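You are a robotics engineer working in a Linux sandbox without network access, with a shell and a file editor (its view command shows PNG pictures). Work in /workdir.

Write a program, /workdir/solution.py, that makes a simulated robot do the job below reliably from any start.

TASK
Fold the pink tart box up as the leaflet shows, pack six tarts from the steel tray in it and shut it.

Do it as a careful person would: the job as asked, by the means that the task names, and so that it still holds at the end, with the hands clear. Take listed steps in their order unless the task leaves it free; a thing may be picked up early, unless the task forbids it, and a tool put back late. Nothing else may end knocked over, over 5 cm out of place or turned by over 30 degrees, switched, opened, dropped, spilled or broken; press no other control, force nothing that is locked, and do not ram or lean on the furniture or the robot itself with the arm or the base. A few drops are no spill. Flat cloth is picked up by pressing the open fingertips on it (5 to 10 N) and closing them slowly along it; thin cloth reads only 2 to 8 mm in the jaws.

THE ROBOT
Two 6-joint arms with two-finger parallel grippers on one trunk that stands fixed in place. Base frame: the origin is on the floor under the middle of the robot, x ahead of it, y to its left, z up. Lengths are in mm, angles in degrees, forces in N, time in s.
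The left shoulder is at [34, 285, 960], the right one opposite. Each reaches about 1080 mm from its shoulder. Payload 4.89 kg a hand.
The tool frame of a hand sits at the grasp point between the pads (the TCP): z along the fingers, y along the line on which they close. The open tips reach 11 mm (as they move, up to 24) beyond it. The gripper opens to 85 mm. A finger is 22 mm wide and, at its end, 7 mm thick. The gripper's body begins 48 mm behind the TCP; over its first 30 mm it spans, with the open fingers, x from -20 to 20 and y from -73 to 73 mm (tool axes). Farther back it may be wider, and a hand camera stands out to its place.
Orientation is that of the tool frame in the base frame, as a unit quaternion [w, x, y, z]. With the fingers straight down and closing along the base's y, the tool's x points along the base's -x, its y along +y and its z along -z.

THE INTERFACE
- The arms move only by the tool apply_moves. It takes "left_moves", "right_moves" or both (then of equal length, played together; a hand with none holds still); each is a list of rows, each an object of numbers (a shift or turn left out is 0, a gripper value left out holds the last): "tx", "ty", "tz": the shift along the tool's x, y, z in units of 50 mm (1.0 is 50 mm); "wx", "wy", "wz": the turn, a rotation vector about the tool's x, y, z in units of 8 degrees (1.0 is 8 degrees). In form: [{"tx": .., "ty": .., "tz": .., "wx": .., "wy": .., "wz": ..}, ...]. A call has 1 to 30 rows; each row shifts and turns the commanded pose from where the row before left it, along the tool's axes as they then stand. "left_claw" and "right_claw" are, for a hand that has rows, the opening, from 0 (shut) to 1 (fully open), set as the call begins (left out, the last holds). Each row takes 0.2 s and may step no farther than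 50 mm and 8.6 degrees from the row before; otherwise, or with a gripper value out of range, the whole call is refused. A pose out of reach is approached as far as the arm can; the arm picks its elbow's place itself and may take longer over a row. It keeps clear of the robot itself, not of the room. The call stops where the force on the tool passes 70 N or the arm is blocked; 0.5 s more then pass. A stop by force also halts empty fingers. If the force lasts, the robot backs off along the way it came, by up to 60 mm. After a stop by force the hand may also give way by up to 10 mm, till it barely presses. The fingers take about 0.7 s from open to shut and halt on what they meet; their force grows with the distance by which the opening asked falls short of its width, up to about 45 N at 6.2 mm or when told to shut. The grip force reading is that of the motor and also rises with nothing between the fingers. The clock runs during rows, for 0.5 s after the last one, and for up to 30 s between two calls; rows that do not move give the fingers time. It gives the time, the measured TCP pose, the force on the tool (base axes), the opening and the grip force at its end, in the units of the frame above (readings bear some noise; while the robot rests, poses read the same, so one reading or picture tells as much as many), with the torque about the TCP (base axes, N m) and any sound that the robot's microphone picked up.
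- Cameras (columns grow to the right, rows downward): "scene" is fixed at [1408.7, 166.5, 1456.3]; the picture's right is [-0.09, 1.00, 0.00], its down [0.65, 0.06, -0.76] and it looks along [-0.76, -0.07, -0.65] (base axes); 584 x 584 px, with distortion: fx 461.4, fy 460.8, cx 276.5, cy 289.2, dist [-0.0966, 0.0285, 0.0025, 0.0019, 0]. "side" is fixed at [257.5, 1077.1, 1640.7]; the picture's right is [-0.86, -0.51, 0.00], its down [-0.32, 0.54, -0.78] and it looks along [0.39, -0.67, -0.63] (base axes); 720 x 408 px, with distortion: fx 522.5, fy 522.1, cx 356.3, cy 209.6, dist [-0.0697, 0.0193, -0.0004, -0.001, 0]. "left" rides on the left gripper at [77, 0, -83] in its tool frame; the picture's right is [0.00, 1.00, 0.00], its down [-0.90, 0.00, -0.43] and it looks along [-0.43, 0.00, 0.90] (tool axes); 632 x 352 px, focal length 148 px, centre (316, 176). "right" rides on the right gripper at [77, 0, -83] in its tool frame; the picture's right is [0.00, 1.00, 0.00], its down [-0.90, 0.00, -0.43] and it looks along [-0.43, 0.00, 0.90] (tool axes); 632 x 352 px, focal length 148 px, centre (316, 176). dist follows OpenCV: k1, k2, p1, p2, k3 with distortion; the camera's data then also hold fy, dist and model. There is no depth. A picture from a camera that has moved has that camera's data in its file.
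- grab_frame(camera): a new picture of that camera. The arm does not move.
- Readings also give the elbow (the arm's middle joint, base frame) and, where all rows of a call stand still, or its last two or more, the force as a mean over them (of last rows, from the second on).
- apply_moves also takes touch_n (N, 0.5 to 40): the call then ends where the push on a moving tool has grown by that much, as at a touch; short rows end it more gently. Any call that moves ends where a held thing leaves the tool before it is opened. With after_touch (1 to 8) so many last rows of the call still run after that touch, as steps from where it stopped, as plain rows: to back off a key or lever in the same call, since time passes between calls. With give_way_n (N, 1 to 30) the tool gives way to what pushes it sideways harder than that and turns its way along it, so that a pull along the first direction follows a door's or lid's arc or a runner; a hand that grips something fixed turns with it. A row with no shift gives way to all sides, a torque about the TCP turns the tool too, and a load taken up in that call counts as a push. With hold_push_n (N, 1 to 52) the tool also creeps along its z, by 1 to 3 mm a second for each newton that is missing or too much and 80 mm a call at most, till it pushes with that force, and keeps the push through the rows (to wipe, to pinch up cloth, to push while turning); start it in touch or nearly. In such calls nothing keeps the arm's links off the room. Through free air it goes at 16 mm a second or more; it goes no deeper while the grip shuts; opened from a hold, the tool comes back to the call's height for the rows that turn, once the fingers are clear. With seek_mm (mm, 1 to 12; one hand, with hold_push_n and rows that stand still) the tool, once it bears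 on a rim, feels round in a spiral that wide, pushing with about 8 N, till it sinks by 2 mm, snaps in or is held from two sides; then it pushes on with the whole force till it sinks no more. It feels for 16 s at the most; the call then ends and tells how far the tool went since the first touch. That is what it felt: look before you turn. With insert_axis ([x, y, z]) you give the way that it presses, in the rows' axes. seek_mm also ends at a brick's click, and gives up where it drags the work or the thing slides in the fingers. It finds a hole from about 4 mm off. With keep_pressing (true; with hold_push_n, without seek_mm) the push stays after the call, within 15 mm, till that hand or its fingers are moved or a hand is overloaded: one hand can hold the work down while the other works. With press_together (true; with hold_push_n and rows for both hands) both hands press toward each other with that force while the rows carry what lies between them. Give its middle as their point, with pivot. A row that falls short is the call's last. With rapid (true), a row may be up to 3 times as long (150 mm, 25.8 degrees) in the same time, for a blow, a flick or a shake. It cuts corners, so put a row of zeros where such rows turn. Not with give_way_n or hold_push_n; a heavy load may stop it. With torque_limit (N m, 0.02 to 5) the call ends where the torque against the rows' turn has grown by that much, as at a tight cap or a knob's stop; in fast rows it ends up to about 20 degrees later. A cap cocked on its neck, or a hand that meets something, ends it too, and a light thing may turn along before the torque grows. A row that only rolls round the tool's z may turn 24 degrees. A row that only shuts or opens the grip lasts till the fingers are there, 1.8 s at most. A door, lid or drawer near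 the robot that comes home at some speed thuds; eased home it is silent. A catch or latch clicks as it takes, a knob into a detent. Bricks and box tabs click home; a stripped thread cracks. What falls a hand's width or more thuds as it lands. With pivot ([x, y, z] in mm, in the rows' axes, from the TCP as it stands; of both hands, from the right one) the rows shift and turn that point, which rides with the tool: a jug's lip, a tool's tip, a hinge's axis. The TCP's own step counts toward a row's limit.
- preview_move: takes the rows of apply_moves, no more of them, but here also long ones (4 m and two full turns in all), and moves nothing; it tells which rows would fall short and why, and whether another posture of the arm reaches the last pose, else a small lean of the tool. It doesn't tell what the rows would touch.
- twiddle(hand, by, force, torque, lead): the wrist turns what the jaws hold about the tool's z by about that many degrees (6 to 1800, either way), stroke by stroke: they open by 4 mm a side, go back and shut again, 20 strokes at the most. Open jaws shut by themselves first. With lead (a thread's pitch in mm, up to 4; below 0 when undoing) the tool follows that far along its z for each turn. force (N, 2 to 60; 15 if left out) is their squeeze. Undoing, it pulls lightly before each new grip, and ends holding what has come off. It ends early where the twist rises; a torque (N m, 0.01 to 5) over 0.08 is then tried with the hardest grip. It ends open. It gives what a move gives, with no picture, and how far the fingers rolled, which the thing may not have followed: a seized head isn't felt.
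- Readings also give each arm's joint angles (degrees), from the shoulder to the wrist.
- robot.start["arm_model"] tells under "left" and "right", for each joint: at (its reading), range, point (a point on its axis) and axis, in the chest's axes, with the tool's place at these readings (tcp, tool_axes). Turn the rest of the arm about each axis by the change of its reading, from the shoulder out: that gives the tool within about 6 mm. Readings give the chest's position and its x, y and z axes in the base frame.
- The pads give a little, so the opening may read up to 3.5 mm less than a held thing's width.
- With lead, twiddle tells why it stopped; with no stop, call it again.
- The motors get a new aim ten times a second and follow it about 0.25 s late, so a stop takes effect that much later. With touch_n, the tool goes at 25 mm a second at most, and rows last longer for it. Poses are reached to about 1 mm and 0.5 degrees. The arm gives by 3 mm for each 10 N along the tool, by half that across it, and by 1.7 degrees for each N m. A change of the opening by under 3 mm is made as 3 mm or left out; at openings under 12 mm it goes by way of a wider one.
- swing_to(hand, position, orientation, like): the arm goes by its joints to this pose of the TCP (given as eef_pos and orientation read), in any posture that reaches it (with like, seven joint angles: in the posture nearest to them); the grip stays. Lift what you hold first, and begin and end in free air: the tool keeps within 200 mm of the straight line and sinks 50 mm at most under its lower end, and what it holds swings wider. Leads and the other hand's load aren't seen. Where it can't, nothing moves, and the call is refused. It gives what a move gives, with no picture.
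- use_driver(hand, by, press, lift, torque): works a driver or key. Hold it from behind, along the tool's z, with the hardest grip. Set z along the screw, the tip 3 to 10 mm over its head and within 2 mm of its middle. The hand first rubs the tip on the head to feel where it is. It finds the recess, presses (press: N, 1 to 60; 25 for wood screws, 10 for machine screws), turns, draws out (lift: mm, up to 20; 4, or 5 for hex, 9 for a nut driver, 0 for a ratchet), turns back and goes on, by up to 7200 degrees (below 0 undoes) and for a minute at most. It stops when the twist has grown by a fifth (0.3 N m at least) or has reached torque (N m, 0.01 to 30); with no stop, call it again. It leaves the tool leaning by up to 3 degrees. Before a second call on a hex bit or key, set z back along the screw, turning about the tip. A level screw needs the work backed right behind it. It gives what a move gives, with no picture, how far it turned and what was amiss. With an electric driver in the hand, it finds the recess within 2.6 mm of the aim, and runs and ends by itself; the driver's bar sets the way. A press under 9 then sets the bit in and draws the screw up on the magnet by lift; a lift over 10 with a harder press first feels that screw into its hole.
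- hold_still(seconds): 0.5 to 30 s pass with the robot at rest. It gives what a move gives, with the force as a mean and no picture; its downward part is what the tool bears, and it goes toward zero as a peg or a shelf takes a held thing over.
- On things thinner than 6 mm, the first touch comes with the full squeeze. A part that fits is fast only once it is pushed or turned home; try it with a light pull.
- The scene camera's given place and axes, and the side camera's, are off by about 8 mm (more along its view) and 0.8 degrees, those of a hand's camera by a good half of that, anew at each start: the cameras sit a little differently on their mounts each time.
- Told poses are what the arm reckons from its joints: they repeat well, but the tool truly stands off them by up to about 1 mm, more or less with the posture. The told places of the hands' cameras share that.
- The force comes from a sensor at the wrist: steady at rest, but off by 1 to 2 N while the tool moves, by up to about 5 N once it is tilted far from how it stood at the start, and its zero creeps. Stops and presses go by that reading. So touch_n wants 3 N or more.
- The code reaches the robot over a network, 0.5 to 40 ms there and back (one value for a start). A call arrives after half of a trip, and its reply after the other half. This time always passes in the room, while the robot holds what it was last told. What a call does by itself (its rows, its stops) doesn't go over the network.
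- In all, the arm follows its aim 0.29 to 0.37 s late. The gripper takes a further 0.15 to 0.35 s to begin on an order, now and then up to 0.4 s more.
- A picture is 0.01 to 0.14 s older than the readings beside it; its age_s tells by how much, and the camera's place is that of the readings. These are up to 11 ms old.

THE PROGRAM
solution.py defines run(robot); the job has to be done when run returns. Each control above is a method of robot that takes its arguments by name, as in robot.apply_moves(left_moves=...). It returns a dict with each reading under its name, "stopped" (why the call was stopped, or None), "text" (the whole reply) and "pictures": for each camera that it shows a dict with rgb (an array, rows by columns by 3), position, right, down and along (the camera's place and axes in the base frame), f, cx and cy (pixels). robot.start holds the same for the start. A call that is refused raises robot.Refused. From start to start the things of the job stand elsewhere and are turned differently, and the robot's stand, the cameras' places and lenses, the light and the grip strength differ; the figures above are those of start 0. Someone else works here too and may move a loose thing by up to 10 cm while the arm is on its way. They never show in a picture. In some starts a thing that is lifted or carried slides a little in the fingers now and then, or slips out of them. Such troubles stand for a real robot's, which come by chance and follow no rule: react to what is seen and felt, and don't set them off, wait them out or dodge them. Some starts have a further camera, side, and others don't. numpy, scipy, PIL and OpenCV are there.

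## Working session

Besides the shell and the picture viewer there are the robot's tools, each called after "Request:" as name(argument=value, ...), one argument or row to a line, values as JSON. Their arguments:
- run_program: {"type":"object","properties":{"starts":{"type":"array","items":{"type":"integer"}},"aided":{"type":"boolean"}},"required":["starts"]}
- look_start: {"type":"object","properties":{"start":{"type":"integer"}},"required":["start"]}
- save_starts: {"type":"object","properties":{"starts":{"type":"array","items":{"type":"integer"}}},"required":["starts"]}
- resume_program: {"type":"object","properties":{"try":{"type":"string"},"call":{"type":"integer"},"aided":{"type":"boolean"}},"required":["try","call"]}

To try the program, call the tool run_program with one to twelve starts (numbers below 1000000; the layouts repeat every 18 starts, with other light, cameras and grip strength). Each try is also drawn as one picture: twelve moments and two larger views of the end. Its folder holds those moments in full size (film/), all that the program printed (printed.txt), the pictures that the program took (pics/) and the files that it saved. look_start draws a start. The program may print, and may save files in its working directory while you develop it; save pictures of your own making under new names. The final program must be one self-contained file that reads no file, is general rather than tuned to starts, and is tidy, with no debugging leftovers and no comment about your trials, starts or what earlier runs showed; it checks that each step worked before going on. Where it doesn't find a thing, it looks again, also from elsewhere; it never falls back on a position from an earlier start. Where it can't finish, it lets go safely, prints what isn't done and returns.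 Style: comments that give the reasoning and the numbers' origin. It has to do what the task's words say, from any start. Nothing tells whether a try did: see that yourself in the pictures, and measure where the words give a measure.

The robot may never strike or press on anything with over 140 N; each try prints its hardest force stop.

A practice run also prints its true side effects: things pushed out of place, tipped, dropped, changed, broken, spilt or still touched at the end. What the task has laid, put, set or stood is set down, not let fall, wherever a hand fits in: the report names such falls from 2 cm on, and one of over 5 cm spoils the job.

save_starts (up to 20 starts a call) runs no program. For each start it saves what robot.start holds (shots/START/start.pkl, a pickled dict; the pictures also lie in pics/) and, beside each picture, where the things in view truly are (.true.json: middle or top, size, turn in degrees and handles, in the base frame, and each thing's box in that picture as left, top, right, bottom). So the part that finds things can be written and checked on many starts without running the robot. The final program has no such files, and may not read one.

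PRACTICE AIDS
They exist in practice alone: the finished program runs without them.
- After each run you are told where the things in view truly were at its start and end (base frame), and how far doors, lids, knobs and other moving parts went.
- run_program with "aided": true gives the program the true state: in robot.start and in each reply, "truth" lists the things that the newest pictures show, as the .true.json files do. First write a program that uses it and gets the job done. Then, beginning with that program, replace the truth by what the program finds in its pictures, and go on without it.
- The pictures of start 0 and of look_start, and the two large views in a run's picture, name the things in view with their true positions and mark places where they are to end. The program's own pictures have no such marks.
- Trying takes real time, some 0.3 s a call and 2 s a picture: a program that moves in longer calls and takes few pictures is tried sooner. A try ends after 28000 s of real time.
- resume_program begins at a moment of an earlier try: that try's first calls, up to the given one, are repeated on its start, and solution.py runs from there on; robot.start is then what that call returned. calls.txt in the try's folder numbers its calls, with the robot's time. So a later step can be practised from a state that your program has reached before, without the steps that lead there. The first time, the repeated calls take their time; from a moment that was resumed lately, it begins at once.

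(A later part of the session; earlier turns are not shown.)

```bash
cd /workdir && cat src/a_geom.py src/b_vision.py
```

```text
import copy

import cv2
import numpy as np
from scipy.optimize import least_squares
from scipy.spatial.transform import Rotation

HANDS = ('left', 'right')
DOWN = np.diag([-1., 1., -1.])      # tool axes with the fingers down, closing along y


class Trouble(Exception):
    """A step that could not be made to work."""


def sind(angle):
    return np.sin(np.radians(angle))


def cosd(angle):
    return np.cos(np.radians(angle))


def rot(axis, angle):
    """Rotation by degrees about 'x', 'y', 'z' or a unit vector."""
    axis = np.eye(3)['xyz'.index(axis)] if isinstance(axis, str) else np.asarray(axis, float)
    return Rotation.from_rotvec(np.radians(angle) * axis).as_matrix()


def unit(vectors):
    return vectors / np.maximum(np.linalg.norm(vectors, axis=-1, keepdims=True), 1e-9)


# ---------------------------------------------------------------------------------- the box
# Box frame: origin under the middle of the base, +y towards the lid, +x away from the robot.
# The sizes are those of the flat blank, measured in pictures of it.

CARD = 2.0                          # thickness
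SIDE_X, SIDE = 101.0, 53.0          # crease and height of a side
EAR_Y = 72.8                        # creases of the ears
WALL_Y, WALL = 75.6, 52.6           # creases and height of the front and the back wall
TOP, INNER = 5.6, 52.2              # the front wall's top strip and its inner wall
LID_X, LID = 97.0, 142.5            # half width and depth of the lid
WING, FLAP = 45.5, 45.3
LID_Y = WALL_Y + WALL
FLAP_Y = LID_Y + LID
FRONT_Y = -WALL_Y + TOP / 2         # middle of the finished, double front wall
NEAR_FAR = (('near', -1), ('far', 1))


def blank_panels():
    """name -> (parent, point on the crease, direction from it to the free edge, outline)."""
    def strip(x, y0, y1):
        return [(-x, y0), (x, y0), (x, y1), (-x, y1)]

    top_y = -LID_Y - TOP
    panels = {
        'base': (None, None, None, strip(SIDE_X, -WALL_Y, WALL_Y)),
        'front wall': ('base', (0, -WALL_Y), (0, -1), strip(SIDE_X, -WALL_Y, -LID_Y)),
        'wall top': ('front wall', (0, -LID_Y), (0, -1), strip(SIDE_X, -LID_Y, top_y)),
        'inner wall': ('wall top', (0, top_y), (0, -1), strip(96, top_y, top_y - INNER)),
        'back wall': ('base', (0, WALL_Y), (0, 1), strip(SIDE_X, WALL_Y, LID_Y)),
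        'lid': ('back wall', (0, LID_Y), (0, 1), strip(LID_X, LID_Y, FLAP_Y)),
        'flap': ('lid', (0, FLAP_Y), (0, 1),
                 [(-94, FLAP_Y), (94, FLAP_Y), (82, FLAP_Y + FLAP), (-82, FLAP_Y + FLAP)])}
    edge, tip = SIDE_X + SIDE, LID_X + WING
    side = [(SIDE_X, -EAR_Y), (edge, -EAR_Y), (edge, EAR_Y), (SIDE_X, EAR_Y)]
    ear = [(103, EAR_Y), (152.5, EAR_Y), (152.5, 113), (144, 133), (103, 133)]
    wing = [(LID_X, 134), (115, 147), (129, 163), (tip, 185), (tip, 249), (LID_X, 267)]
    for name, sx in NEAR_FAR:
        panels[f'{name} side'] = ('base', (sx * SIDE_X, 0), (sx, 0), np.multiply(side, (sx, 1)))
        panels[f'{name} wing'] = ('lid', (sx * LID_X, 0), (sx, 0), np.multiply(wing, (sx, 1)))
        for end, sy in (('front', -1), ('back', 1)):
            panels[f'{name} {end} ear'] = (f'{name} side', (0, sy * EAR_Y), (0, sy),
                                           np.multiply(ear, (sx, sy)))
    return {name: (*rest, np.array(outline, float)) for name, (*rest, outline) in panels.items()}


def rim_points(spacing=5):
    """Points along the panels' outlines: the panel's number, the point, its edge's direction."""
    rows = []
    for number, (*_, outline) in enumerate(PANELS.values()):
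        for a, b in zip(outline, np.roll(outline, -1, 0)):
            count = int(np.linalg.norm(b - a) / spacing)
            rows += [(number, *(a + (b - a) * k / count), CARD / 2, *unit(b - a), 0)
                     for k in range(1, count)]
    rows = np.array(rows)
    return rows[:, 0].astype(int), rows[:, 1:4], rows[:, 4:]


PANELS = blank_panels()
RIM_PANEL, RIM_POINT, RIM_ALONG = rim_points()


class Box:
    """Where the box is (origin, yaw) and how far each crease is folded."""

    def __init__(self, origin, yaw):
        self.origin, self.yaw = np.array(origin, float), float(yaw)
        self.angles = dict.fromkeys(list(PANELS)[1:], 0.)

    @property
    def axes(self):
        return rot('z', self.yaw)

    def to_base(self, points):
        return self.origin + np.asarray(points, float) @ self.axes.T

    def from_base(self, points):
        return (np.asarray(points, float) - self.origin) @ self.axes

    def folded(self, angles):
        other = copy.deepcopy(self)
        other.angles.update(angles)
        return other

    def frames(self):
        """Turn and shift of each panel, from the flat blank to the base frame."""
        frames = {}
        for name, (parent, crease, out, _) in PANELS.items():
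            if parent is None:
                frames[name] = self.axes, self.origin
                continue
            turn, shift = frames[parent]
            fold, pivot = rot([out[1], -out[0], 0], self.angles[name]), np.r_[crease, CARD / 2]
            frames[name] = turn @ fold, shift + turn @ (pivot - fold @ pivot)
        return tuple(np.array(part) for part in zip(*frames.values()))

    def place(self, panels, points):
        """Points of the flat blank, each on its panel, in the base frame."""
        turns, shifts = self.frames()
        return np.einsum('nij,nj->ni', turns[panels], points) + shifts[panels]

    def faces(self):
        """The corners of both faces of each panel in the base frame."""
        return [np.array([[x, y, z] for z in (0, CARD) for x, y in outline]) @ turn.T + shift
                for turn, shift, (*_, outline) in zip(*self.frames(), PANELS.values())]


# ---------------------------------------------------------------------------------- seeing

NEAREST = 15                        # mm; whatever is closer to the lens is left out


class View:
    """A picture of a hand's camera, and what each of its pixels shows."""

    def __init__(self, hand, picture, mount):
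        self.hand, self.f = hand, picture['f']
        self.middle = np.array([picture['cx'], picture['cy']]) - 0.5
        self.told = (np.array(picture['position'], float),
                     np.array([picture[axis] for axis in ('right', 'down', 'along')], float).T)
        self.remount(mount)
        self.rgb = cv2.GaussianBlur(picture['rgb'].astype(np.float32), (0, 0), 0.6) + 3
        red, green, blue = cv2.split(self.rgb)
        self.redness, self.blueness = np.log(red / green), np.log(blue / green)
        self.light = red
        # Colour ratios hold in light and shade. Pink card has as much blue as green (-0.07),
        # wood (-0.55) and carpet far less; robot and tray are not red at all. Glare can
        # bleach the card, so blown-out white counts as card.
        self.ground = (self.blueness < -0.28) & (red > 30)
        self.card = (self.blueness > -0.28) & (red > 45) & (self.redness < 0.8) & (
            (self.redness > 0.17) | (red > 245))
        self.kind = self.card.astype(np.float32) - self.ground

    def remount(self, mount):
        """Correct the told camera pose by a turn (degrees) and a shift in its own axes."""
        place, axes = self.told
        self.place = place + axes @ mount[3:]
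        self.axes = axes @ Rotation.from_rotvec(np.radians(mount[:3])).as_matrix()

    def project(self, points):
        """Pixels of points; far outside the picture for those behind the lens."""
        local = (points - self.place) @ self.axes
        pixels = self.middle + self.f * local[..., :2] / np.maximum(local[..., 2:], NEAREST)
        return np.where(local[..., 2:] > NEAREST, pixels, -999.)

    def on_level(self, pixels, z):
        """Where the rays of pixels meet the level z."""
        rays = np.c_[(np.asarray(pixels) - self.middle) / self.f, np.ones(len(pixels))] @ self.axes.T
        return self.place + rays * (z - self.place[2]) / np.minimum(rays[:, 2:], -1e-3)

    @staticmethod
    def sample(image, pixels):
        """The image at pixels (rows by columns by 2), 0 outside it."""
        return cv2.remap(image, pixels.astype(np.float32), None, cv2.INTER_LINEAR)

    def silhouette(self, box):
        """The pixels that the box covers."""
        mask = np.zeros(self.kind.shape, np.uint8)
        for corners in box.faces():
            local = (corners - self.place) @ self.axes
            ahead = local[:, 2] > NEAREST
            cuts = [a + (b - a) * (NEAREST - a[2]) / (b[2] - a[2])
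                    for a in local[ahead] for b in local[~ahead]]
            local = np.array([*local[ahead], *cuts])
            if len(local):
                pixels = self.middle + self.f * local[:, :2] / local[:, 2:]
                cv2.fillConvexPoly(mask, cv2.convexHull((pixels * 16).astype(np.int32)), 1, shift=4)
        return mask.astype(np.float32)

    def agreement(self, box):
        """Card pixels less ground pixels within the box's silhouette."""
        return float((self.silhouette(box) * self.kind).sum())


class Edges:
    """Points on the box's silhouette in one view, matched to card-to-ground steps in it."""

    def __init__(self, view, box, reach):
        self.view = view
        turns, _ = box.frames()
        points = box.place(RIM_PANEL, RIM_POINT)
        along = np.einsum('nij,nj->ni', turns[RIM_PANEL], RIM_ALONG)
        pixels = view.project(points)
        normals = unit((view.project(points + along) - pixels)[:, ::-1] * (1, -1))
        # Either face of the card may make the silhouette, on either side of the edge.
        to_face = view.project(points + turns[RIM_PANEL][:, :, 2] * CARD / 2) - pixels
        index, normals = np.tile(np.arange(len(points)), 2), np.r_[normals, -normals]
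        face = np.sign((to_face[index] * normals).sum(1))
        pixels = pixels[index] + face[:, None] * to_face[index]
        cover = view.sample(view.silhouette(box) + 1, self.ray(pixels, normals, [-2, 2, 4]))
        outer = (cover[:, 0] > 1.7) & (abs(cover[:, 1:] - 1) < 0.3).all(1)
        index, pixels, normals, face = index[outer], pixels[outer], normals[outer], face[outer]
        offset, found, visible = self.steps(pixels, normals, reach)
        self.missed = RIM_PANEL[index[visible & ~found]]
        self.panels = RIM_PANEL[index[found]]
        self.points = (RIM_POINT[index] + face[:, None] * [0, 0, CARD / 2])[found]
        self.normals = normals[found]
        self.targets = (pixels + normals * offset[:, None])[found]

    @staticmethod
    def ray(pixels, normals, offsets):
        return pixels[:, None] + normals[:, None] * np.asarray(offsets, float)[..., None]

    def steps(self, pixels, normals, reach):
        """Offset of the step along each normal; whether there is one; whether one could be seen."""
        if not len(pixels):
            return np.zeros(0), np.zeros(0, bool), np.zeros(0, bool)
        view, offsets = self.view, np.arange(-reach, reach + 0.1, 0.5)
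        kind = view.sample(view.kind, self.ray(pixels, normals, np.arange(-reach - 3, reach + 3.1, 0.5)))
        count = len(offsets)
        inside = sum(kind[:, k:k + count] for k in range(4)) / 4
        outside = sum(kind[:, k:k + count] for k in range(9, 13)) / 4
        step = inside - outside
        offset = offsets[np.argmax(step - 0.01 * abs(offsets), 1)]
        # Unmix each pixel across the step into the colours on its two sides: the card's share
        # adds up to the step's place, whatever the blur and the shadow along the edge.
        for _ in range(2):
            colours = view.sample(view.rgb, self.ray(pixels, normals, offset[:, None] + np.arange(-3, 3.1, 0.5)))
            ends = np.stack([colours[:, :2].mean(1), colours[:, -2:].mean(1)], 1)
            shares = np.maximum(colours[:, 2:-2] @ np.linalg.pinv(ends), 1e-6)
            offset = offset - 2.25 + 0.5 * (shares[..., 0] / shares.sum(2)).sum(1)
        visible = (abs(kind[:, [count // 2, count // 2 + 12]]) > 0.7).all(1)
        return offset, (step.max(1) > 1.6) & (abs(offset) < reach + 1), visible

    def errors(self, box):
        """Distance in pixels of the model's edge points from their steps."""
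        pixels = self.view.project(box.place(self.panels, self.points))
        return ((pixels - self.targets) * self.normals).sum(1)


def fit_box(box, views, creases=(), mounts=None, level=False, reaches=(8, 4, 2)):
    """Adjust the box's pose and the named creases to the silhouettes in the views.

    With level the table's height is adjusted too, with mounts the cameras' corrections, in place.
    Returns the box, the share of its visible silhouette that fits, and the edges.
    """
    hands = sorted({view.hand for view in views}) if mounts else []
    # Weak priors keep what the views don't show where it was: 5 mm, 2 and 5 degrees for
    # place, yaw and creases, and the stated 0.5 degrees and 5 mm for a camera's mount. The
    # last value is how far blur widens the card, in pixels.
    spread = np.r_[5, 5, 5 if level else 1e-3, 2, [5] * len(creases), [.5, .5, .5, 5, 5, 5] * len(hands), .2]
    values = np.r_[box.origin, box.yaw, [box.angles[name] for name in creases],
                   np.ravel([mounts[hand] for hand in hands]), 0]
    prior = values.copy()
    prior[4 + len(creases):] = 0

    def unpack(values):
        fitted = box.folded(zip(creases, values[4:]))
        fitted.origin, fitted.yaw = values[:3].copy(), values[3]
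        for hand, mount in zip(hands, values[4 + len(creases):-1].reshape(-1, 6)):
            mounts[hand] = mount.copy()
        for view in views if mounts else ():
            view.remount(mounts[view.hand])
        return fitted

    def errors(scaled):
        values = prior + scaled * spread
        fitted = unpack(values)
        return np.concatenate([(each.errors(fitted) + values[-1]) / 0.5 for each in edges] + [scaled])

    for reach in reaches:
        edges = [Edges(view, unpack(values), reach) for view in views]
        values = prior + spread * least_squares(errors, (values - prior) / spread, loss='soft_l1',
                                                diff_step=None, max_nfev=12).x
    fitted = unpack(values)
    edges = [Edges(view, fitted, 1.5) for view in views]
    found, missed = (sum(len(getattr(each, part)) for each in edges) for part in ('panels', 'missed'))
    return fitted, found / (found + missed + 10), edges


def search_box(box, views, xs, ys, yaws):
    """The pose, out of a grid round the box's own, that puts most of its edge points on card."""
    inner = np.array([PANELS[name][3].mean(0) for name in PANELS])[RIM_PANEL]
    points = np.c_[RIM_POINT[:, :2] + 8 * unit(inner - RIM_POINT[:, :2]), RIM_POINT[:, 2]]
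    points = box.from_base(box.place(RIM_PANEL, points))[::4]
    origins = box.origin + np.array([[x, y, 0] for x in xs for y in ys])
    scores = np.array([sum(view.sample(view.kind, view.project(
        origins[:, None] + points @ rot('z', box.yaw + yaw).T)).mean(1) for view in views) for yaw in yaws])
    turn, place = np.unravel_index(scores.argmax(), scores.shape)
    found = copy.deepcopy(box)
    found.origin, found.yaw = origins[place], box.yaw + yaws[turn]
    return found
```

```bash
cd /workdir && cat dv.py t4.py t5.py mo.py geo.py kin.py lay.py tl.sh; ls runs runs/036* runs/036*/pics runs/038_start5 shots/0 shots/0/pics
```

```text
import json,glob,time,pickle,sys,os
for f in sorted(glob.glob('/workdir/src/[ab]*.py')): exec(compile(open(f).read(),f,'exec'))
np.set_printoptions(precision=2,suppress=True,linewidth=200)
def pic(f):
    d=json.load(open(f[:-4]+'.json')); d['rgb']=cv2.imread(f)[...,::-1].copy(); return d
def view(f,mount=None):
    h='left' if 'left' in f.split('/')[-1] else 'right'; v=View(h,pic(f),np.zeros(6) if mount is None else mount[h]); v.file=f; return v
def draw(v,box,edges=None,s=2):
    im=cv2.resize(np.clip(v.rgb[...,::-1],0,255).astype(np.uint8),None,fx=s,fy=s,interpolation=cv2.INTER_CUBIC)
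    P=lambda p:tuple(np.round(((p+.5)*s-.5)*16).astype(int))
    if box is not None:
      for c in box.faces():
        u=v.project(c[len(c)//2:])
        for a,b in zip(u,np.roll(u,-1,0)):
            if a[0]>-900 and b[0]>-900: cv2.line(im,P(a),P(b),(255,80,0),1,cv2.LINE_AA,4)
    if edges is not None:
        for t in edges.targets: cv2.circle(im,P(t),20,(0,200,0),-1,cv2.LINE_AA,4)
    return im
def sheet(ims,n,f='/workdir/v/a.png'):
    ims=ims+[ims[0]*0]*(-len(ims)%n); cv2.imwrite(f,np.vstack([np.hstack(ims[k:k+n]) for k in range(0,len(ims),n)]))
from dv import *
import geo
for i in range(36):
    s=geo.start(i); b=geo.truth(i)['pink tart box']; t=time.time()
    vs=[View(h,s['pictures'][h],np.zeros(6)) for h in HANDS]
    box=search_box(Box([750,100,740],0),vs,np.arange(-250,251,16),np.arange(-350,351,16),np.arange(-60,61,6))
    t1=time.time()-t
    fb,q,e=fit_box(box,vs[:1],level=True)
    print(i,box.origin[:2]-b['centre'][:2],box.yaw-b['yaw'],'|',fb.origin-[*b['centre'][:2],740],round(fb.yaw-b['yaw'],1),round(q,2),len(e[0].panels),round(t1,1),round(time.time()-t-t1,1))
from dv import *
for d,tr in (('038_start5',([710,94,740],-4)),('038_start27',([780,136,740],-10))):
    fs=[f for f in sorted(glob.glob(f'runs/{d}/pics/*t.png')) if '000_' not in f]
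    vs=[view(f) for f in fs]; m={h:np.zeros(6) for h in HANDS}; t=time.time()
    box,q,E=fit_box(Box(*tr),vs,mounts=m,level=True,reaches=(10,6,3,2,2))
    print(d,box.origin,box.yaw,q,m,time.time()-t); print([ (len(e.panels),round(float(np.std(e.errors(box))),2)) for e in E])
    for sel in ([0,2,3],[0,1,2,3],[0,2,3,4],[0,2,3,12],[0,2,3,12,14,15]):
        m2={h:np.zeros(6) for h in HANDS}; w=[view(fs[k]) for k in sel]
        b2,q,_=fit_box(Box(*tr),w,mounts=m2,level=True,reaches=(10,6,3,2)); print(sel,b2.origin,round(b2.yaw,2),round(q,2),m2['left'],m2['right'])
    # per model edge residual in mm (outward positive)
    acc={}
    for e in E:
        er=e.errors(box); P=box.place(e.panels,e.points); 
        for k in range(len(er)):
            name=list(PANELS)[e.panels[k]]; o=PANELS[name][3]; p=e.points[k,:2]
            ds=[abs((b-a)[0]*(p-a)[1]-(b-a)[1]*(p-a)[0])/np.linalg.norm(b-a) for a,b in zip(o,np.roll(o,-1,0))]; j=int(np.argmin(ds)); a,b=o[j],o[(j+1)%len(o)]
            n=unit(np.array([(b-a)[1],-(b-a)[0]])); n*=np.sign(n@(p-o.mean(0)))
            g=(e.view.project(P[k]+box.axes@np.r_[n,0])-e.view.project(P[k]))@e.normals[k]
            if g>.5: acc.setdefault((name,tuple(a.round()),tuple(b.round())),[]).append((-er[k]/g,(p-a)@(b-a)/((b-a)@(b-a))))
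    for k,v in acc.items():
        v=np.array(v)
        if len(v)>8: print(k[0],np.array(k[1]),np.array(k[2]),len(v),round(np.median(v[:,0]),2),np.polyval(np.polyfit(v[:,1],v[:,0],1),[0,1]))
    if '5' in d: sheet([draw(E[k].view,box,E[k]) for k in (5,9)],1)
import cv2,sys,glob,numpy as np
fs=[f for a in sys.argv[3:] for f in sorted(glob.glob(a))]; n=int(sys.argv[1]); s=float(sys.argv[2])
ims=[]
for f in fs:
    im=cv2.imread(f); im=cv2.resize(im,(int(632*s),int(352*s)),interpolation=cv2.INTER_AREA if s<1 else cv2.INTER_CUBIC); cv2.putText(im,f.split('/')[-1][:-4],(5,16),0,.5,(0,255,0),1); ims.append(im)
ims+=[ims[0]*0]*(-len(ims)%n)
cv2.imwrite('v/a.png',np.vstack([np.hstack(ims[k:k+n]) for k in range(0,len(ims),n)]))
import numpy as np, cv2, pickle, json, glob
def project(cam,P):
    P=np.asarray(P,float); d=P-np.asarray(cam['position'])
    z=d@np.asarray(cam['along']); x=d@np.asarray(cam['right'])/z; y=d@np.asarray(cam['down'])/z
    if 'dist' in cam:
        k1,k2,p1,p2,k3=cam['dist']; r2=x*x+y*y; g=1+k1*r2+k2*r2*r2+k3*r2**3
        x,y=x*g+2*p1*x*y+p2*(r2+2*x*x), y*g+p1*(r2+2*y*y)+2*p2*x*y
    return np.stack([cam['cx']+cam['f']*x, cam['cy']+cam.get('fy',cam['f'])*y],-1)
def ortho(cam,o,ex,ey,xs,ys):
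    X,Y=np.meshgrid(xs,ys); P=np.asarray(o)+X[...,None]*np.asarray(ex)+Y[...,None]*np.asarray(ey)
    uv=project(cam,P).astype(np.float32)
    return cv2.remap(cam['rgb'],uv[...,0],uv[...,1],cv2.INTER_CUBIC)
def truth(i):
    th={'tart':[]}
    for f in glob.glob(f'shots/{i}/pics/*.true.json'):
        for t in json.load(open(f))['things']:
            if t['name']=='tart':
                if t['centre'] not in [u['centre'] for u in th['tart']]: th['tart'].append(t)
            else: th[t['name']]=t
    return th
def start(i): return pickle.load(open(f'shots/{i}/start.pkl','rb'))
def ray(cam,uv):
    uv=np.asarray(uv,float).reshape(-1,1,2)
    K=np.array([[cam['f'],0,cam['cx']],[0,cam.get('fy',cam['f']),cam['cy']],[0,0,1]])
    xy=cv2.undistortPoints(uv,K,np.asarray(cam.get('dist',np.zeros(5)),float)).reshape(-1,2)
    return xy[:,:1]*np.asarray(cam['right'])+xy[:,1:]*np.asarray(cam['down'])+np.asarray(cam['along'])
def onplane(cam,uv,z):
    d=ray(cam,uv); p=np.asarray(cam['position']); return p+d*((z-p[2])/d[:,2:])
import numpy as np, pickle
from scipy.spatial.transform import Rotation as Rot
S=pickle.load(open('/workdir/shots/9/start.pkl','rb')); M=S['arm_model']
Z=np.array([0,0,1.])
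def ik(h,p,R):
    """returns slack (mm), points, joint angles (approx)"""
    sg=1 if h=='left' else -1
    base=np.array([60,420.*sg,960]); P5=p-242.2*R[:,2]; d=P5-base
    rr=np.hypot(*d[:2]); a=np.arctan2(d[1],d[0])+sg*np.arcsin(133.3/rr)
    e=np.array([np.cos(a),np.sin(a),0]); n=np.array([-e[1],e[0],0])
    a5=np.cross(R[:,2],n); a5/=np.linalg.norm(a5)   # outward for a tool that points down
    P4=P5-100*a5; W=P4+sg*133.3*n
    v=W-base; D=np.linalg.norm(v); slack=817-D
    Dc=min(D,816.9); al=np.arccos((425**2+Dc**2-392**2)/(2*425*Dc)); el=np.arctan2(v[2],v@e)
    E=base+425*(np.cos(el+al)*e+np.sin(el+al)*Z)
    q2=90-np.degrees(el+al); f=(W-E)/np.linalg.norm(W-E); fe=np.degrees(np.arctan2(f[2],f@e)); q3=np.degrees(el+al)-fe
    q4=90+np.degrees(np.arctan2(a5[2],a5@e))-fe
    q5=np.degrees(np.arccos(-sg*n@R[:,2]))
    x0=-a5; q6=np.degrees(np.arctan2(np.cross(x0,R[:,0])@R[:,2],x0@R[:,0]))
    return slack,dict(base=base,E=E,W=W,P4=P4,P5=P5,n=n*sg,a5=a5),np.array([-sg*np.degrees(a),q2,q3,q4,q5,q6])
def spheres(h,p,R,w=0):
    s,K,q=ik(h,p,R); out=[]
    def cap(a,b,r,tag):
        for t in np.linspace(0,1,max(2,int(np.linalg.norm(b-a)/(r*.5))+1)): out.append((*(a+(b-a)*t),r,tag))
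    T=lambda *v:p+R@np.array(v,float)
    for sy in(-1,1):
        for x in (-4,4): cap(T(x,sy*(w/2+3.5),19),T(x,sy*(w/2+5),-14),7,0)
        cap(T(0,sy*(w/2+12),-20),T(0,sy*52,-62),15,1)
    cap(T(0,0,-66),T(0,0,-66.1),24,1); cap(T(0,0,-100),T(0,0,-150),39,2); cap(T(0,0,-150),T(0,0,-262),42,3)
    cap(T(45,0,-105),T(75,0,-98),20,2); cap(T(75,-12,-98),T(75,12,-98),20,2); cap(T(-35,0,-100),T(-35,0,-110),20,2)
    cap(K['P5'],K['P4']-K['a5']*18,42,4); cap(K['P4'],K['W']+K['n']*12,44,4); cap(K['W'],K['E'],48,5)
    return np.array(out)
def gap(a,b):
    d=np.linalg.norm(a[:,None,:3]-b[None,:,:3],axis=2)-a[:,None,3]-b[None,:,3]; i,j=np.unravel_index(d.argmin(),d.shape)
    return d.min(),int(a[i,4]),int(b[j,4])
if __name__=='__main__':
    for h in('left','right'):
        p=np.array(S[h+'_eef_pos']); q=S[h+'_orientation']; R=Rot.from_quat([*q[1:],q[0]]).as_matrix()
        s,K,qq=ik(h,p,R); print(s,K,qq.round(1),S[h+'_joint angles'])
import geo,numpy as np
for i in range(18):
    T=geo.truth(i)
    b=T['pink tart box']; c=np.array(b['centre'][:2]); y=np.radians(b['yaw']); Q=np.array([[np.cos(y),-np.sin(y)],[np.sin(y),np.cos(y)]])
    W=lambda p:c+Q@p
    dr=lambda p:int(np.linalg.norm(W(p)-[60,-420])); dl=lambda p:int(np.linalg.norm(W(p)-[60,420]))
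    tarts=np.array([t['centre'][:2] for t in T['tart']])
    loc=(tarts-c)@Q
    print(i,c,b['yaw'],'R: ctr',dr([0,0]),'front',dr([0,-190]),'farfrontear',dr([148,-116]),'| L: ctr',dl([0,0]),'far',dl([170,0]),'farfrontear',dl([148,-116]),'front',dl([0,-190]),'| tart R',[int(np.linalg.norm(t-[60,-420])) for t in tarts],'ymax',loc[:,1].max().round(),[k for k in T if 'pink' not in k])
cd /workdir; d=$(ls -d runs/* | tail -1); cut -c1-${1:-200} $d/printed.txt
runs:
002_start7
003_start0
004_start0
005_start9
006_start9
007_start9
008_start9
009_start9
010_start9
011_start9
012_start9
013_start9
014_start9
015_start9
016_start9
017_start5
018_start5
019_start5
020_start5
021_start5
022_start5
023_start5
024_start5
025_start5
026_start5
027_start5
028_start5
029_start5
030_start5
031_start5
032_start5
033_start5
034_start5
035_start5
036_start5
038_start27
038_start5

runs/036_start5:
calls.txt
film
film.png
pics
printed.txt
solution.py

runs/036_start5/pics:
231_side.json
231_side.png
232_side.json
232_side.png
236_side.json
236_side.png
242_side.json
242_side.png
243_right.json
243_right.png
247_side.json
247_side.png
248_right.json
248_right.png
251_side.json
251_side.png
253_side.json
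253_side.png
256_side.json
256_side.png
257_left.json
257_left.png

runs/038_start5:
calls.txt
film
film.png
pics
printed.txt
solution.py

shots/0:
pics
start.pkl

shots/0/pics:
000_left.json
000_left.png
000_left.true.json
000_right.json
000_right.png
000_right.true.json
000_scene.json
000_scene.png
000_scene.true.json
000_side.json
000_side.png
000_side.true.json
```

View /workdir/start0/pics/000_scene.png

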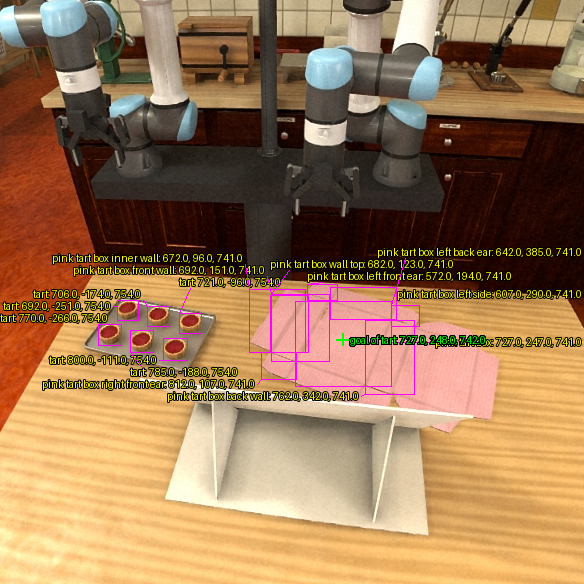

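View /workdir/start0/pics/000_side.png

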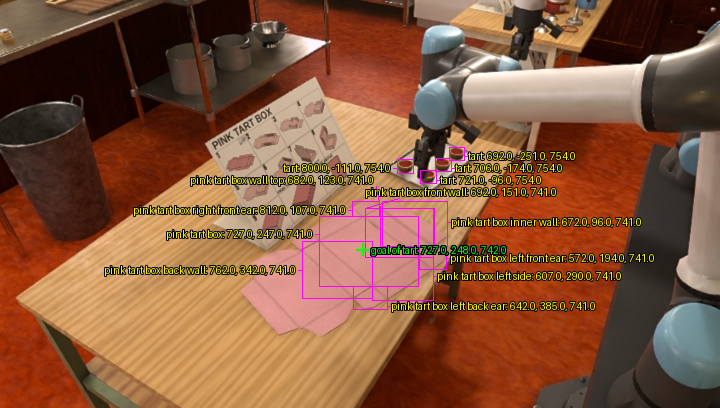

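View /workdir/start0/pics/000_left.png

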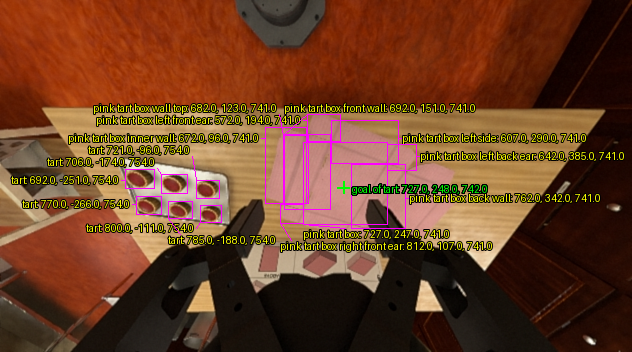

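```bash
cd /workdir && ls v pics runs/002_start7 runs/002_start7/pics runs/003_start0/pics | head -80; cat shots/0/pics/000_left.true.json | head -c 2500
```

```text
pics:

runs/002_start7:
pics

runs/002_start7/pics:
000_left.json
000_left.png
000_right.json
000_right.png
000_scene.json
000_scene.png
000_side.json
000_side.png

runs/003_start0/pics:
000_left.json
000_left.png
000_right.json
000_right.png
000_scene.json
000_scene.png
000_side.json
000_side.png
003_left.json
003_left.png
006_left.json
006_left.png
008_left.json
008_left.png
010_left.json
010_left.png
013_left.json
013_left.png
015_left.json
015_left.png

v:
a.png
b.png
leaflet.png
{"time_s": 0.0, "things": [{"name": "pink tart box", "centre": [727.0, 247.0, 741.0], "size": [202.0, 151.0, 2.0], "yaw": -20.0, "tilt": 0, "foot_top_z": [740.0, 742.0], "box": [303, 142, 387, 224]}, {"name": "tart", "centre": [800.0, -111.0, 754.0], "size": [48.0, 48.0, 20.0], "yaw": 104.0, "tilt": 0, "foot_top_z": [744.0, 764.0], "box": [200, 205, 221, 222]}, {"name": "pink tart box inside", "top": [727.0, 248.0, 742.0], "size": [176.0, 116.0], "yaw": -20.0}, {"name": "tart", "centre": [770.0, -266.0, 754.0], "size": [48.0, 48.0, 20.0], "yaw": 12.0, "tilt": 0, "foot_top_z": [744.0, 764.0], "box": [136, 196, 161, 214]}, {"name": "tart", "centre": [692.0, -251.0, 754.0], "size": [48.0, 48.0, 20.0], "yaw": -11.0, "tilt": 0, "foot_top_z": [744.0, 764.0], "box": [125, 169, 154, 188]}, {"name": "tart", "centre": [706.0, -174.0, 754.0], "size": [48.0, 48.0, 20.0], "yaw": 35.0, "tilt": 0, "foot_top_z": [744.0, 764.0], "box": [161, 174, 187, 193]}, {"name": "tart", "centre": [785.0, -188.0, 754.0], "size": [48.0, 48.0, 20.0], "yaw": 58.0, "tilt": 0, "foot_top_z": [744.0, 764.0], "box": [168, 201, 192, 218]}, {"name": "tart", "centre":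 [721.0, -96.0, 754.0], "size": [48.0, 48.0, 20.0], "yaw": 81.0, "tilt": 0, "foot_top_z": [744.0, 764.0], "box": [196, 180, 219, 198]}, {"name": "pink tart box left front ear", "centre": [572.0, 194.0, 741.0], "handles": [[575.0, 169.0, 741.0]], "moves": "turns", "axis": [-0.94, 0.34, 0.0], "pivot": [582.0, 222.0, 741.0], "now": -0.0, "shut_open": [90.0, 0.0], "box": [307, 114, 340, 141]}, {"name": "pink tart box front wall", "centre": [692.0, 151.0, 741.0], "moves": "turns", "axis": [-0.94, 0.34, 0.0], "pivot": [701.0, 176.0, 741.0], "now": -0.0, "shut_open": [90.0, 0.0], "box": [284, 134, 330, 209]}, {"name": "pink tart box wall top", "centre": [682.0, 123.0, 741.0], "moves": "turns", "axis": [-0.94, 0.34, 0.0], "pivot": [683.0, 126.0, 741.0], "now": -0.0, "shut_open": [90.0, 0.0], "box": [283, 135, 308, 203]}, {"name": "pink tart box inner wall", "centre": [672.0, 96.0, 741.0], "handles": [[666.0, 80.0, 741.0]], "moves": "turns", "axis": [-0.94, 0.34, 0.0], "pivot": [681.0, 121.0, 741.0], "now": -0.0, "shut_open": [90.0, 0.0], "box": [265, 127, 306, 203]}, {"name": "pink tart box left side", "centre": [607.0, 290.0, 741.0], "moves": "turns", "axis": [0.34, 0.94, 0.0], "pivot": [632.0, 281.0, 741.0], "now": 0.0, "shut_open": [90.0, 0.0], "box": [331, 120, 398, 163]}, {"name": "pink tart box left back ear", "centre": [642.0, 385.0, 
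```

View /workdir/v/leaflet.png

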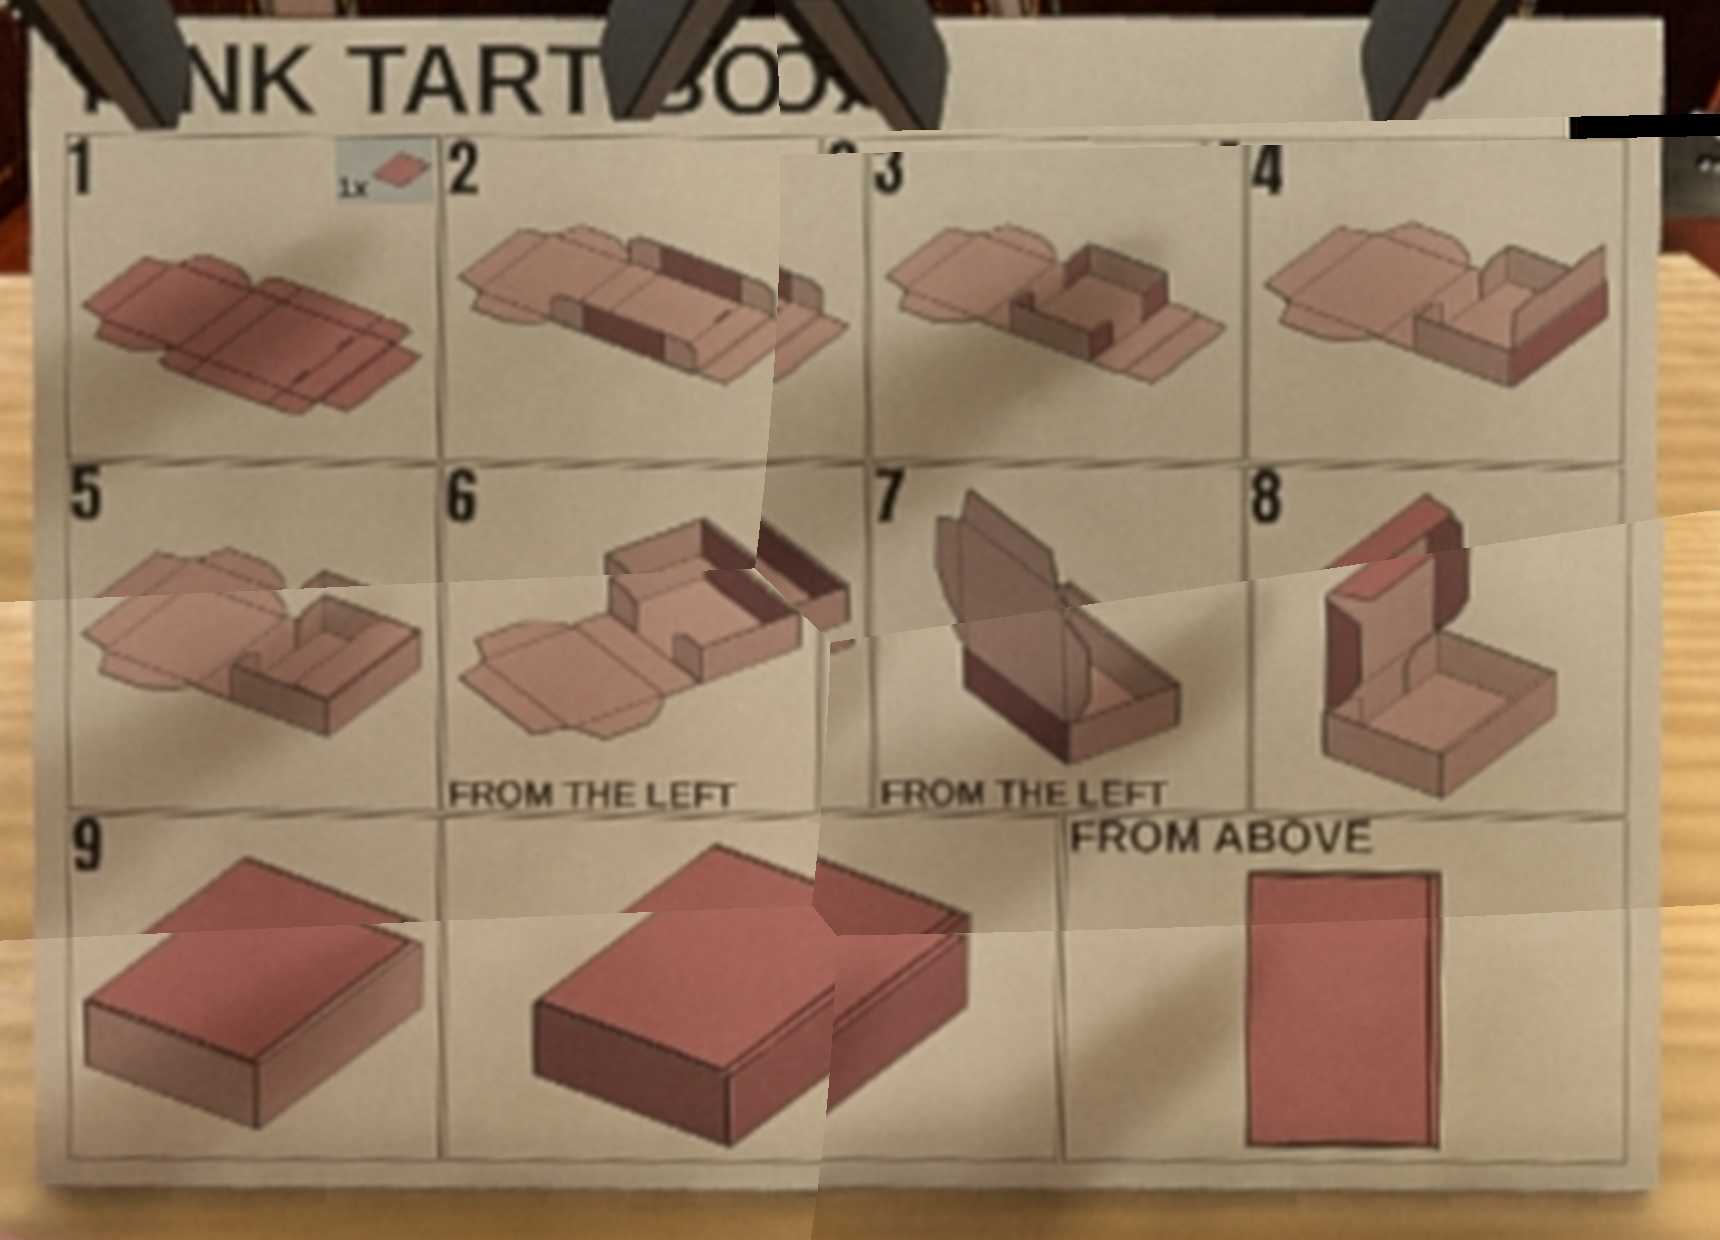

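```bash
cd /workdir && python3 mo.py 4 0.62 'shots/[0-9]/pics/000_left.png' 'shots/1[0-7]/pics/000_left.png' && python3 lay.py
```

```text
0 [727. 247.] -20.0 R: ctr 943 front 775 farfrontear 919 | L: ctr 689 far 858 farfrontear 835 front 697 | tart R [801, 726, 654, 691, 761, 736] ymax -311.0 ['tart']
1 [757. 132.] 3.0 R: ctr 889 front 794 farfrontear 959 | L: ctr 754 far 910 farfrontear 938 front 853 | tart R [658, 765, 835, 730, 697, 803] ymax -258.0 ['tart']
2 [714. 112.] 18.0 R: ctr 843 front 794 farfrontear 953 | L: ctr 722 far 854 farfrontear 910 front 864 | tart R [742, 570, 647, 725, 667, 592] ymax -310.0 ['tart', 'steel tray']
3 [785.  90.] 6.0 R: ctr 886 front 811 farfrontear 974 | L: ctr 796 far 947 farfrontear 983 front 907 | tart R [660, 730, 775, 626, 700, 802] ymax -269.0 ['tart']
4 [811. 294.] -21.0 R: ctr 1036 front 868 farfrontear 1011 | L: ctr 761 far 928 farfrontear 894 front 747 | tart R [813, 785, 741, 709, 779, 848] ymax -266.0 ['tart', 'steel tray']
5 [710.  94.] -4.0 R: ctr 828 front 714 farfrontear 879 | L: ctr 727 far 886 farfrontear 909 front 819 | tart R [710, 766, 611, 784, 636, 688] ymax -257.0 ['tart']
6 [777.  85.] 22.0 R: ctr 876 front 854 farfrontear 1005 | L: ctr 791 far 915 farfrontear 977 front 939 | tart R [704, 780, 700, 784, 859, 862] ymax -279.0 ['tart', 'steel tray']
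7 [774.  88.] 8.0 R: ctr 876 front 806 farfrontear 969 | L: ctr 787 far 934 farfrontear 974 front 904 | tart R [724, 796, 902, 832, 765, 868] ymax -271.0 ['tart']
8 [727.  31.] 17.0 R: ctr 805 front 771 farfrontear 925 | L: ctr 772 far 896 farfrontear 958 front 920 | tart R [550, 618, 597, 727, 689, 660] ymax -204.0 ['tart', 'steel tray']
9 [780. 136.] -10.0 R: ctr 909 front 779 farfrontear 942 | L: ctr 773 far 941 farfrontear 945 front 833 | tart R [741, 745, 665, 746, 662, 666] ymax -275.0 ['tart', 'steel tray']
10 [770. 184.] 7.0 R: ctr 932 front 842 farfrontear 1007 | L: ctr 748 far 904 farfrontear 932 front 847 | tart R [838, 776, 664, 792, 727, 717] ymax -321.0 ['tart', 'steel tray']
11 [670. 113.] 32.0 R: ctr 810 front 802 farfrontear 947 | L: ctr 682 far 784 farfrontear 861 front 851 | tart R [711, 592, 600, 665, 649, 536] ymax -276.0 ['tart']
12 [774. 215.] 15.0 R: ctr 955 front 886 farfrontear 1049 | L: ctr 742 far 892 farfrontear 929 front 856 | tart R [697, 855, 777, 855, 776, 698] ymax -332.0 ['tart']
13 [659. 216.] -12.0 R: ctr 873 front 718 farfrontear 871 | L: ctr 632 far 801 farfrontear 799 front 681 | tart R [758, 629, 650, 720, 693, 582] ymax -369.0 ['tart', 'steel tray']
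14 [812.  78.] -6.0 R: ctr 901 front 794 farfrontear 960 | L: ctr 826 far 988 farfrontear 1005 front 904 | tart R [894, 833, 910, 885, 805, 816] ymax -271.0 ['tart']
15 [820. 205.] 19.0 R: ctr 983 front 934 farfrontear 1093 | L: ctr 789 far 934 farfrontear 977 front 911 | tart R [980, 948, 803, 841, 875, 910] ymax -280.0 ['tart']
16 [777.  62.] -6.0 R: ctr 863 front 756 farfrontear 921 | L: ctr 801 far 962 farfrontear 982 front 886 | tart R [735, 793, 701, 714, 781, 811] ymax -275.0 ['tart']
17 [735. 244.] 11.0 R: ctr 946 front 856 farfrontear 1021 | L: ctr 697 far 854 farfrontear 882 front 798 | tart R [707, 774, 666, 597, 642, 737] ymax -295.0 ['tart', 'steel tray']
```

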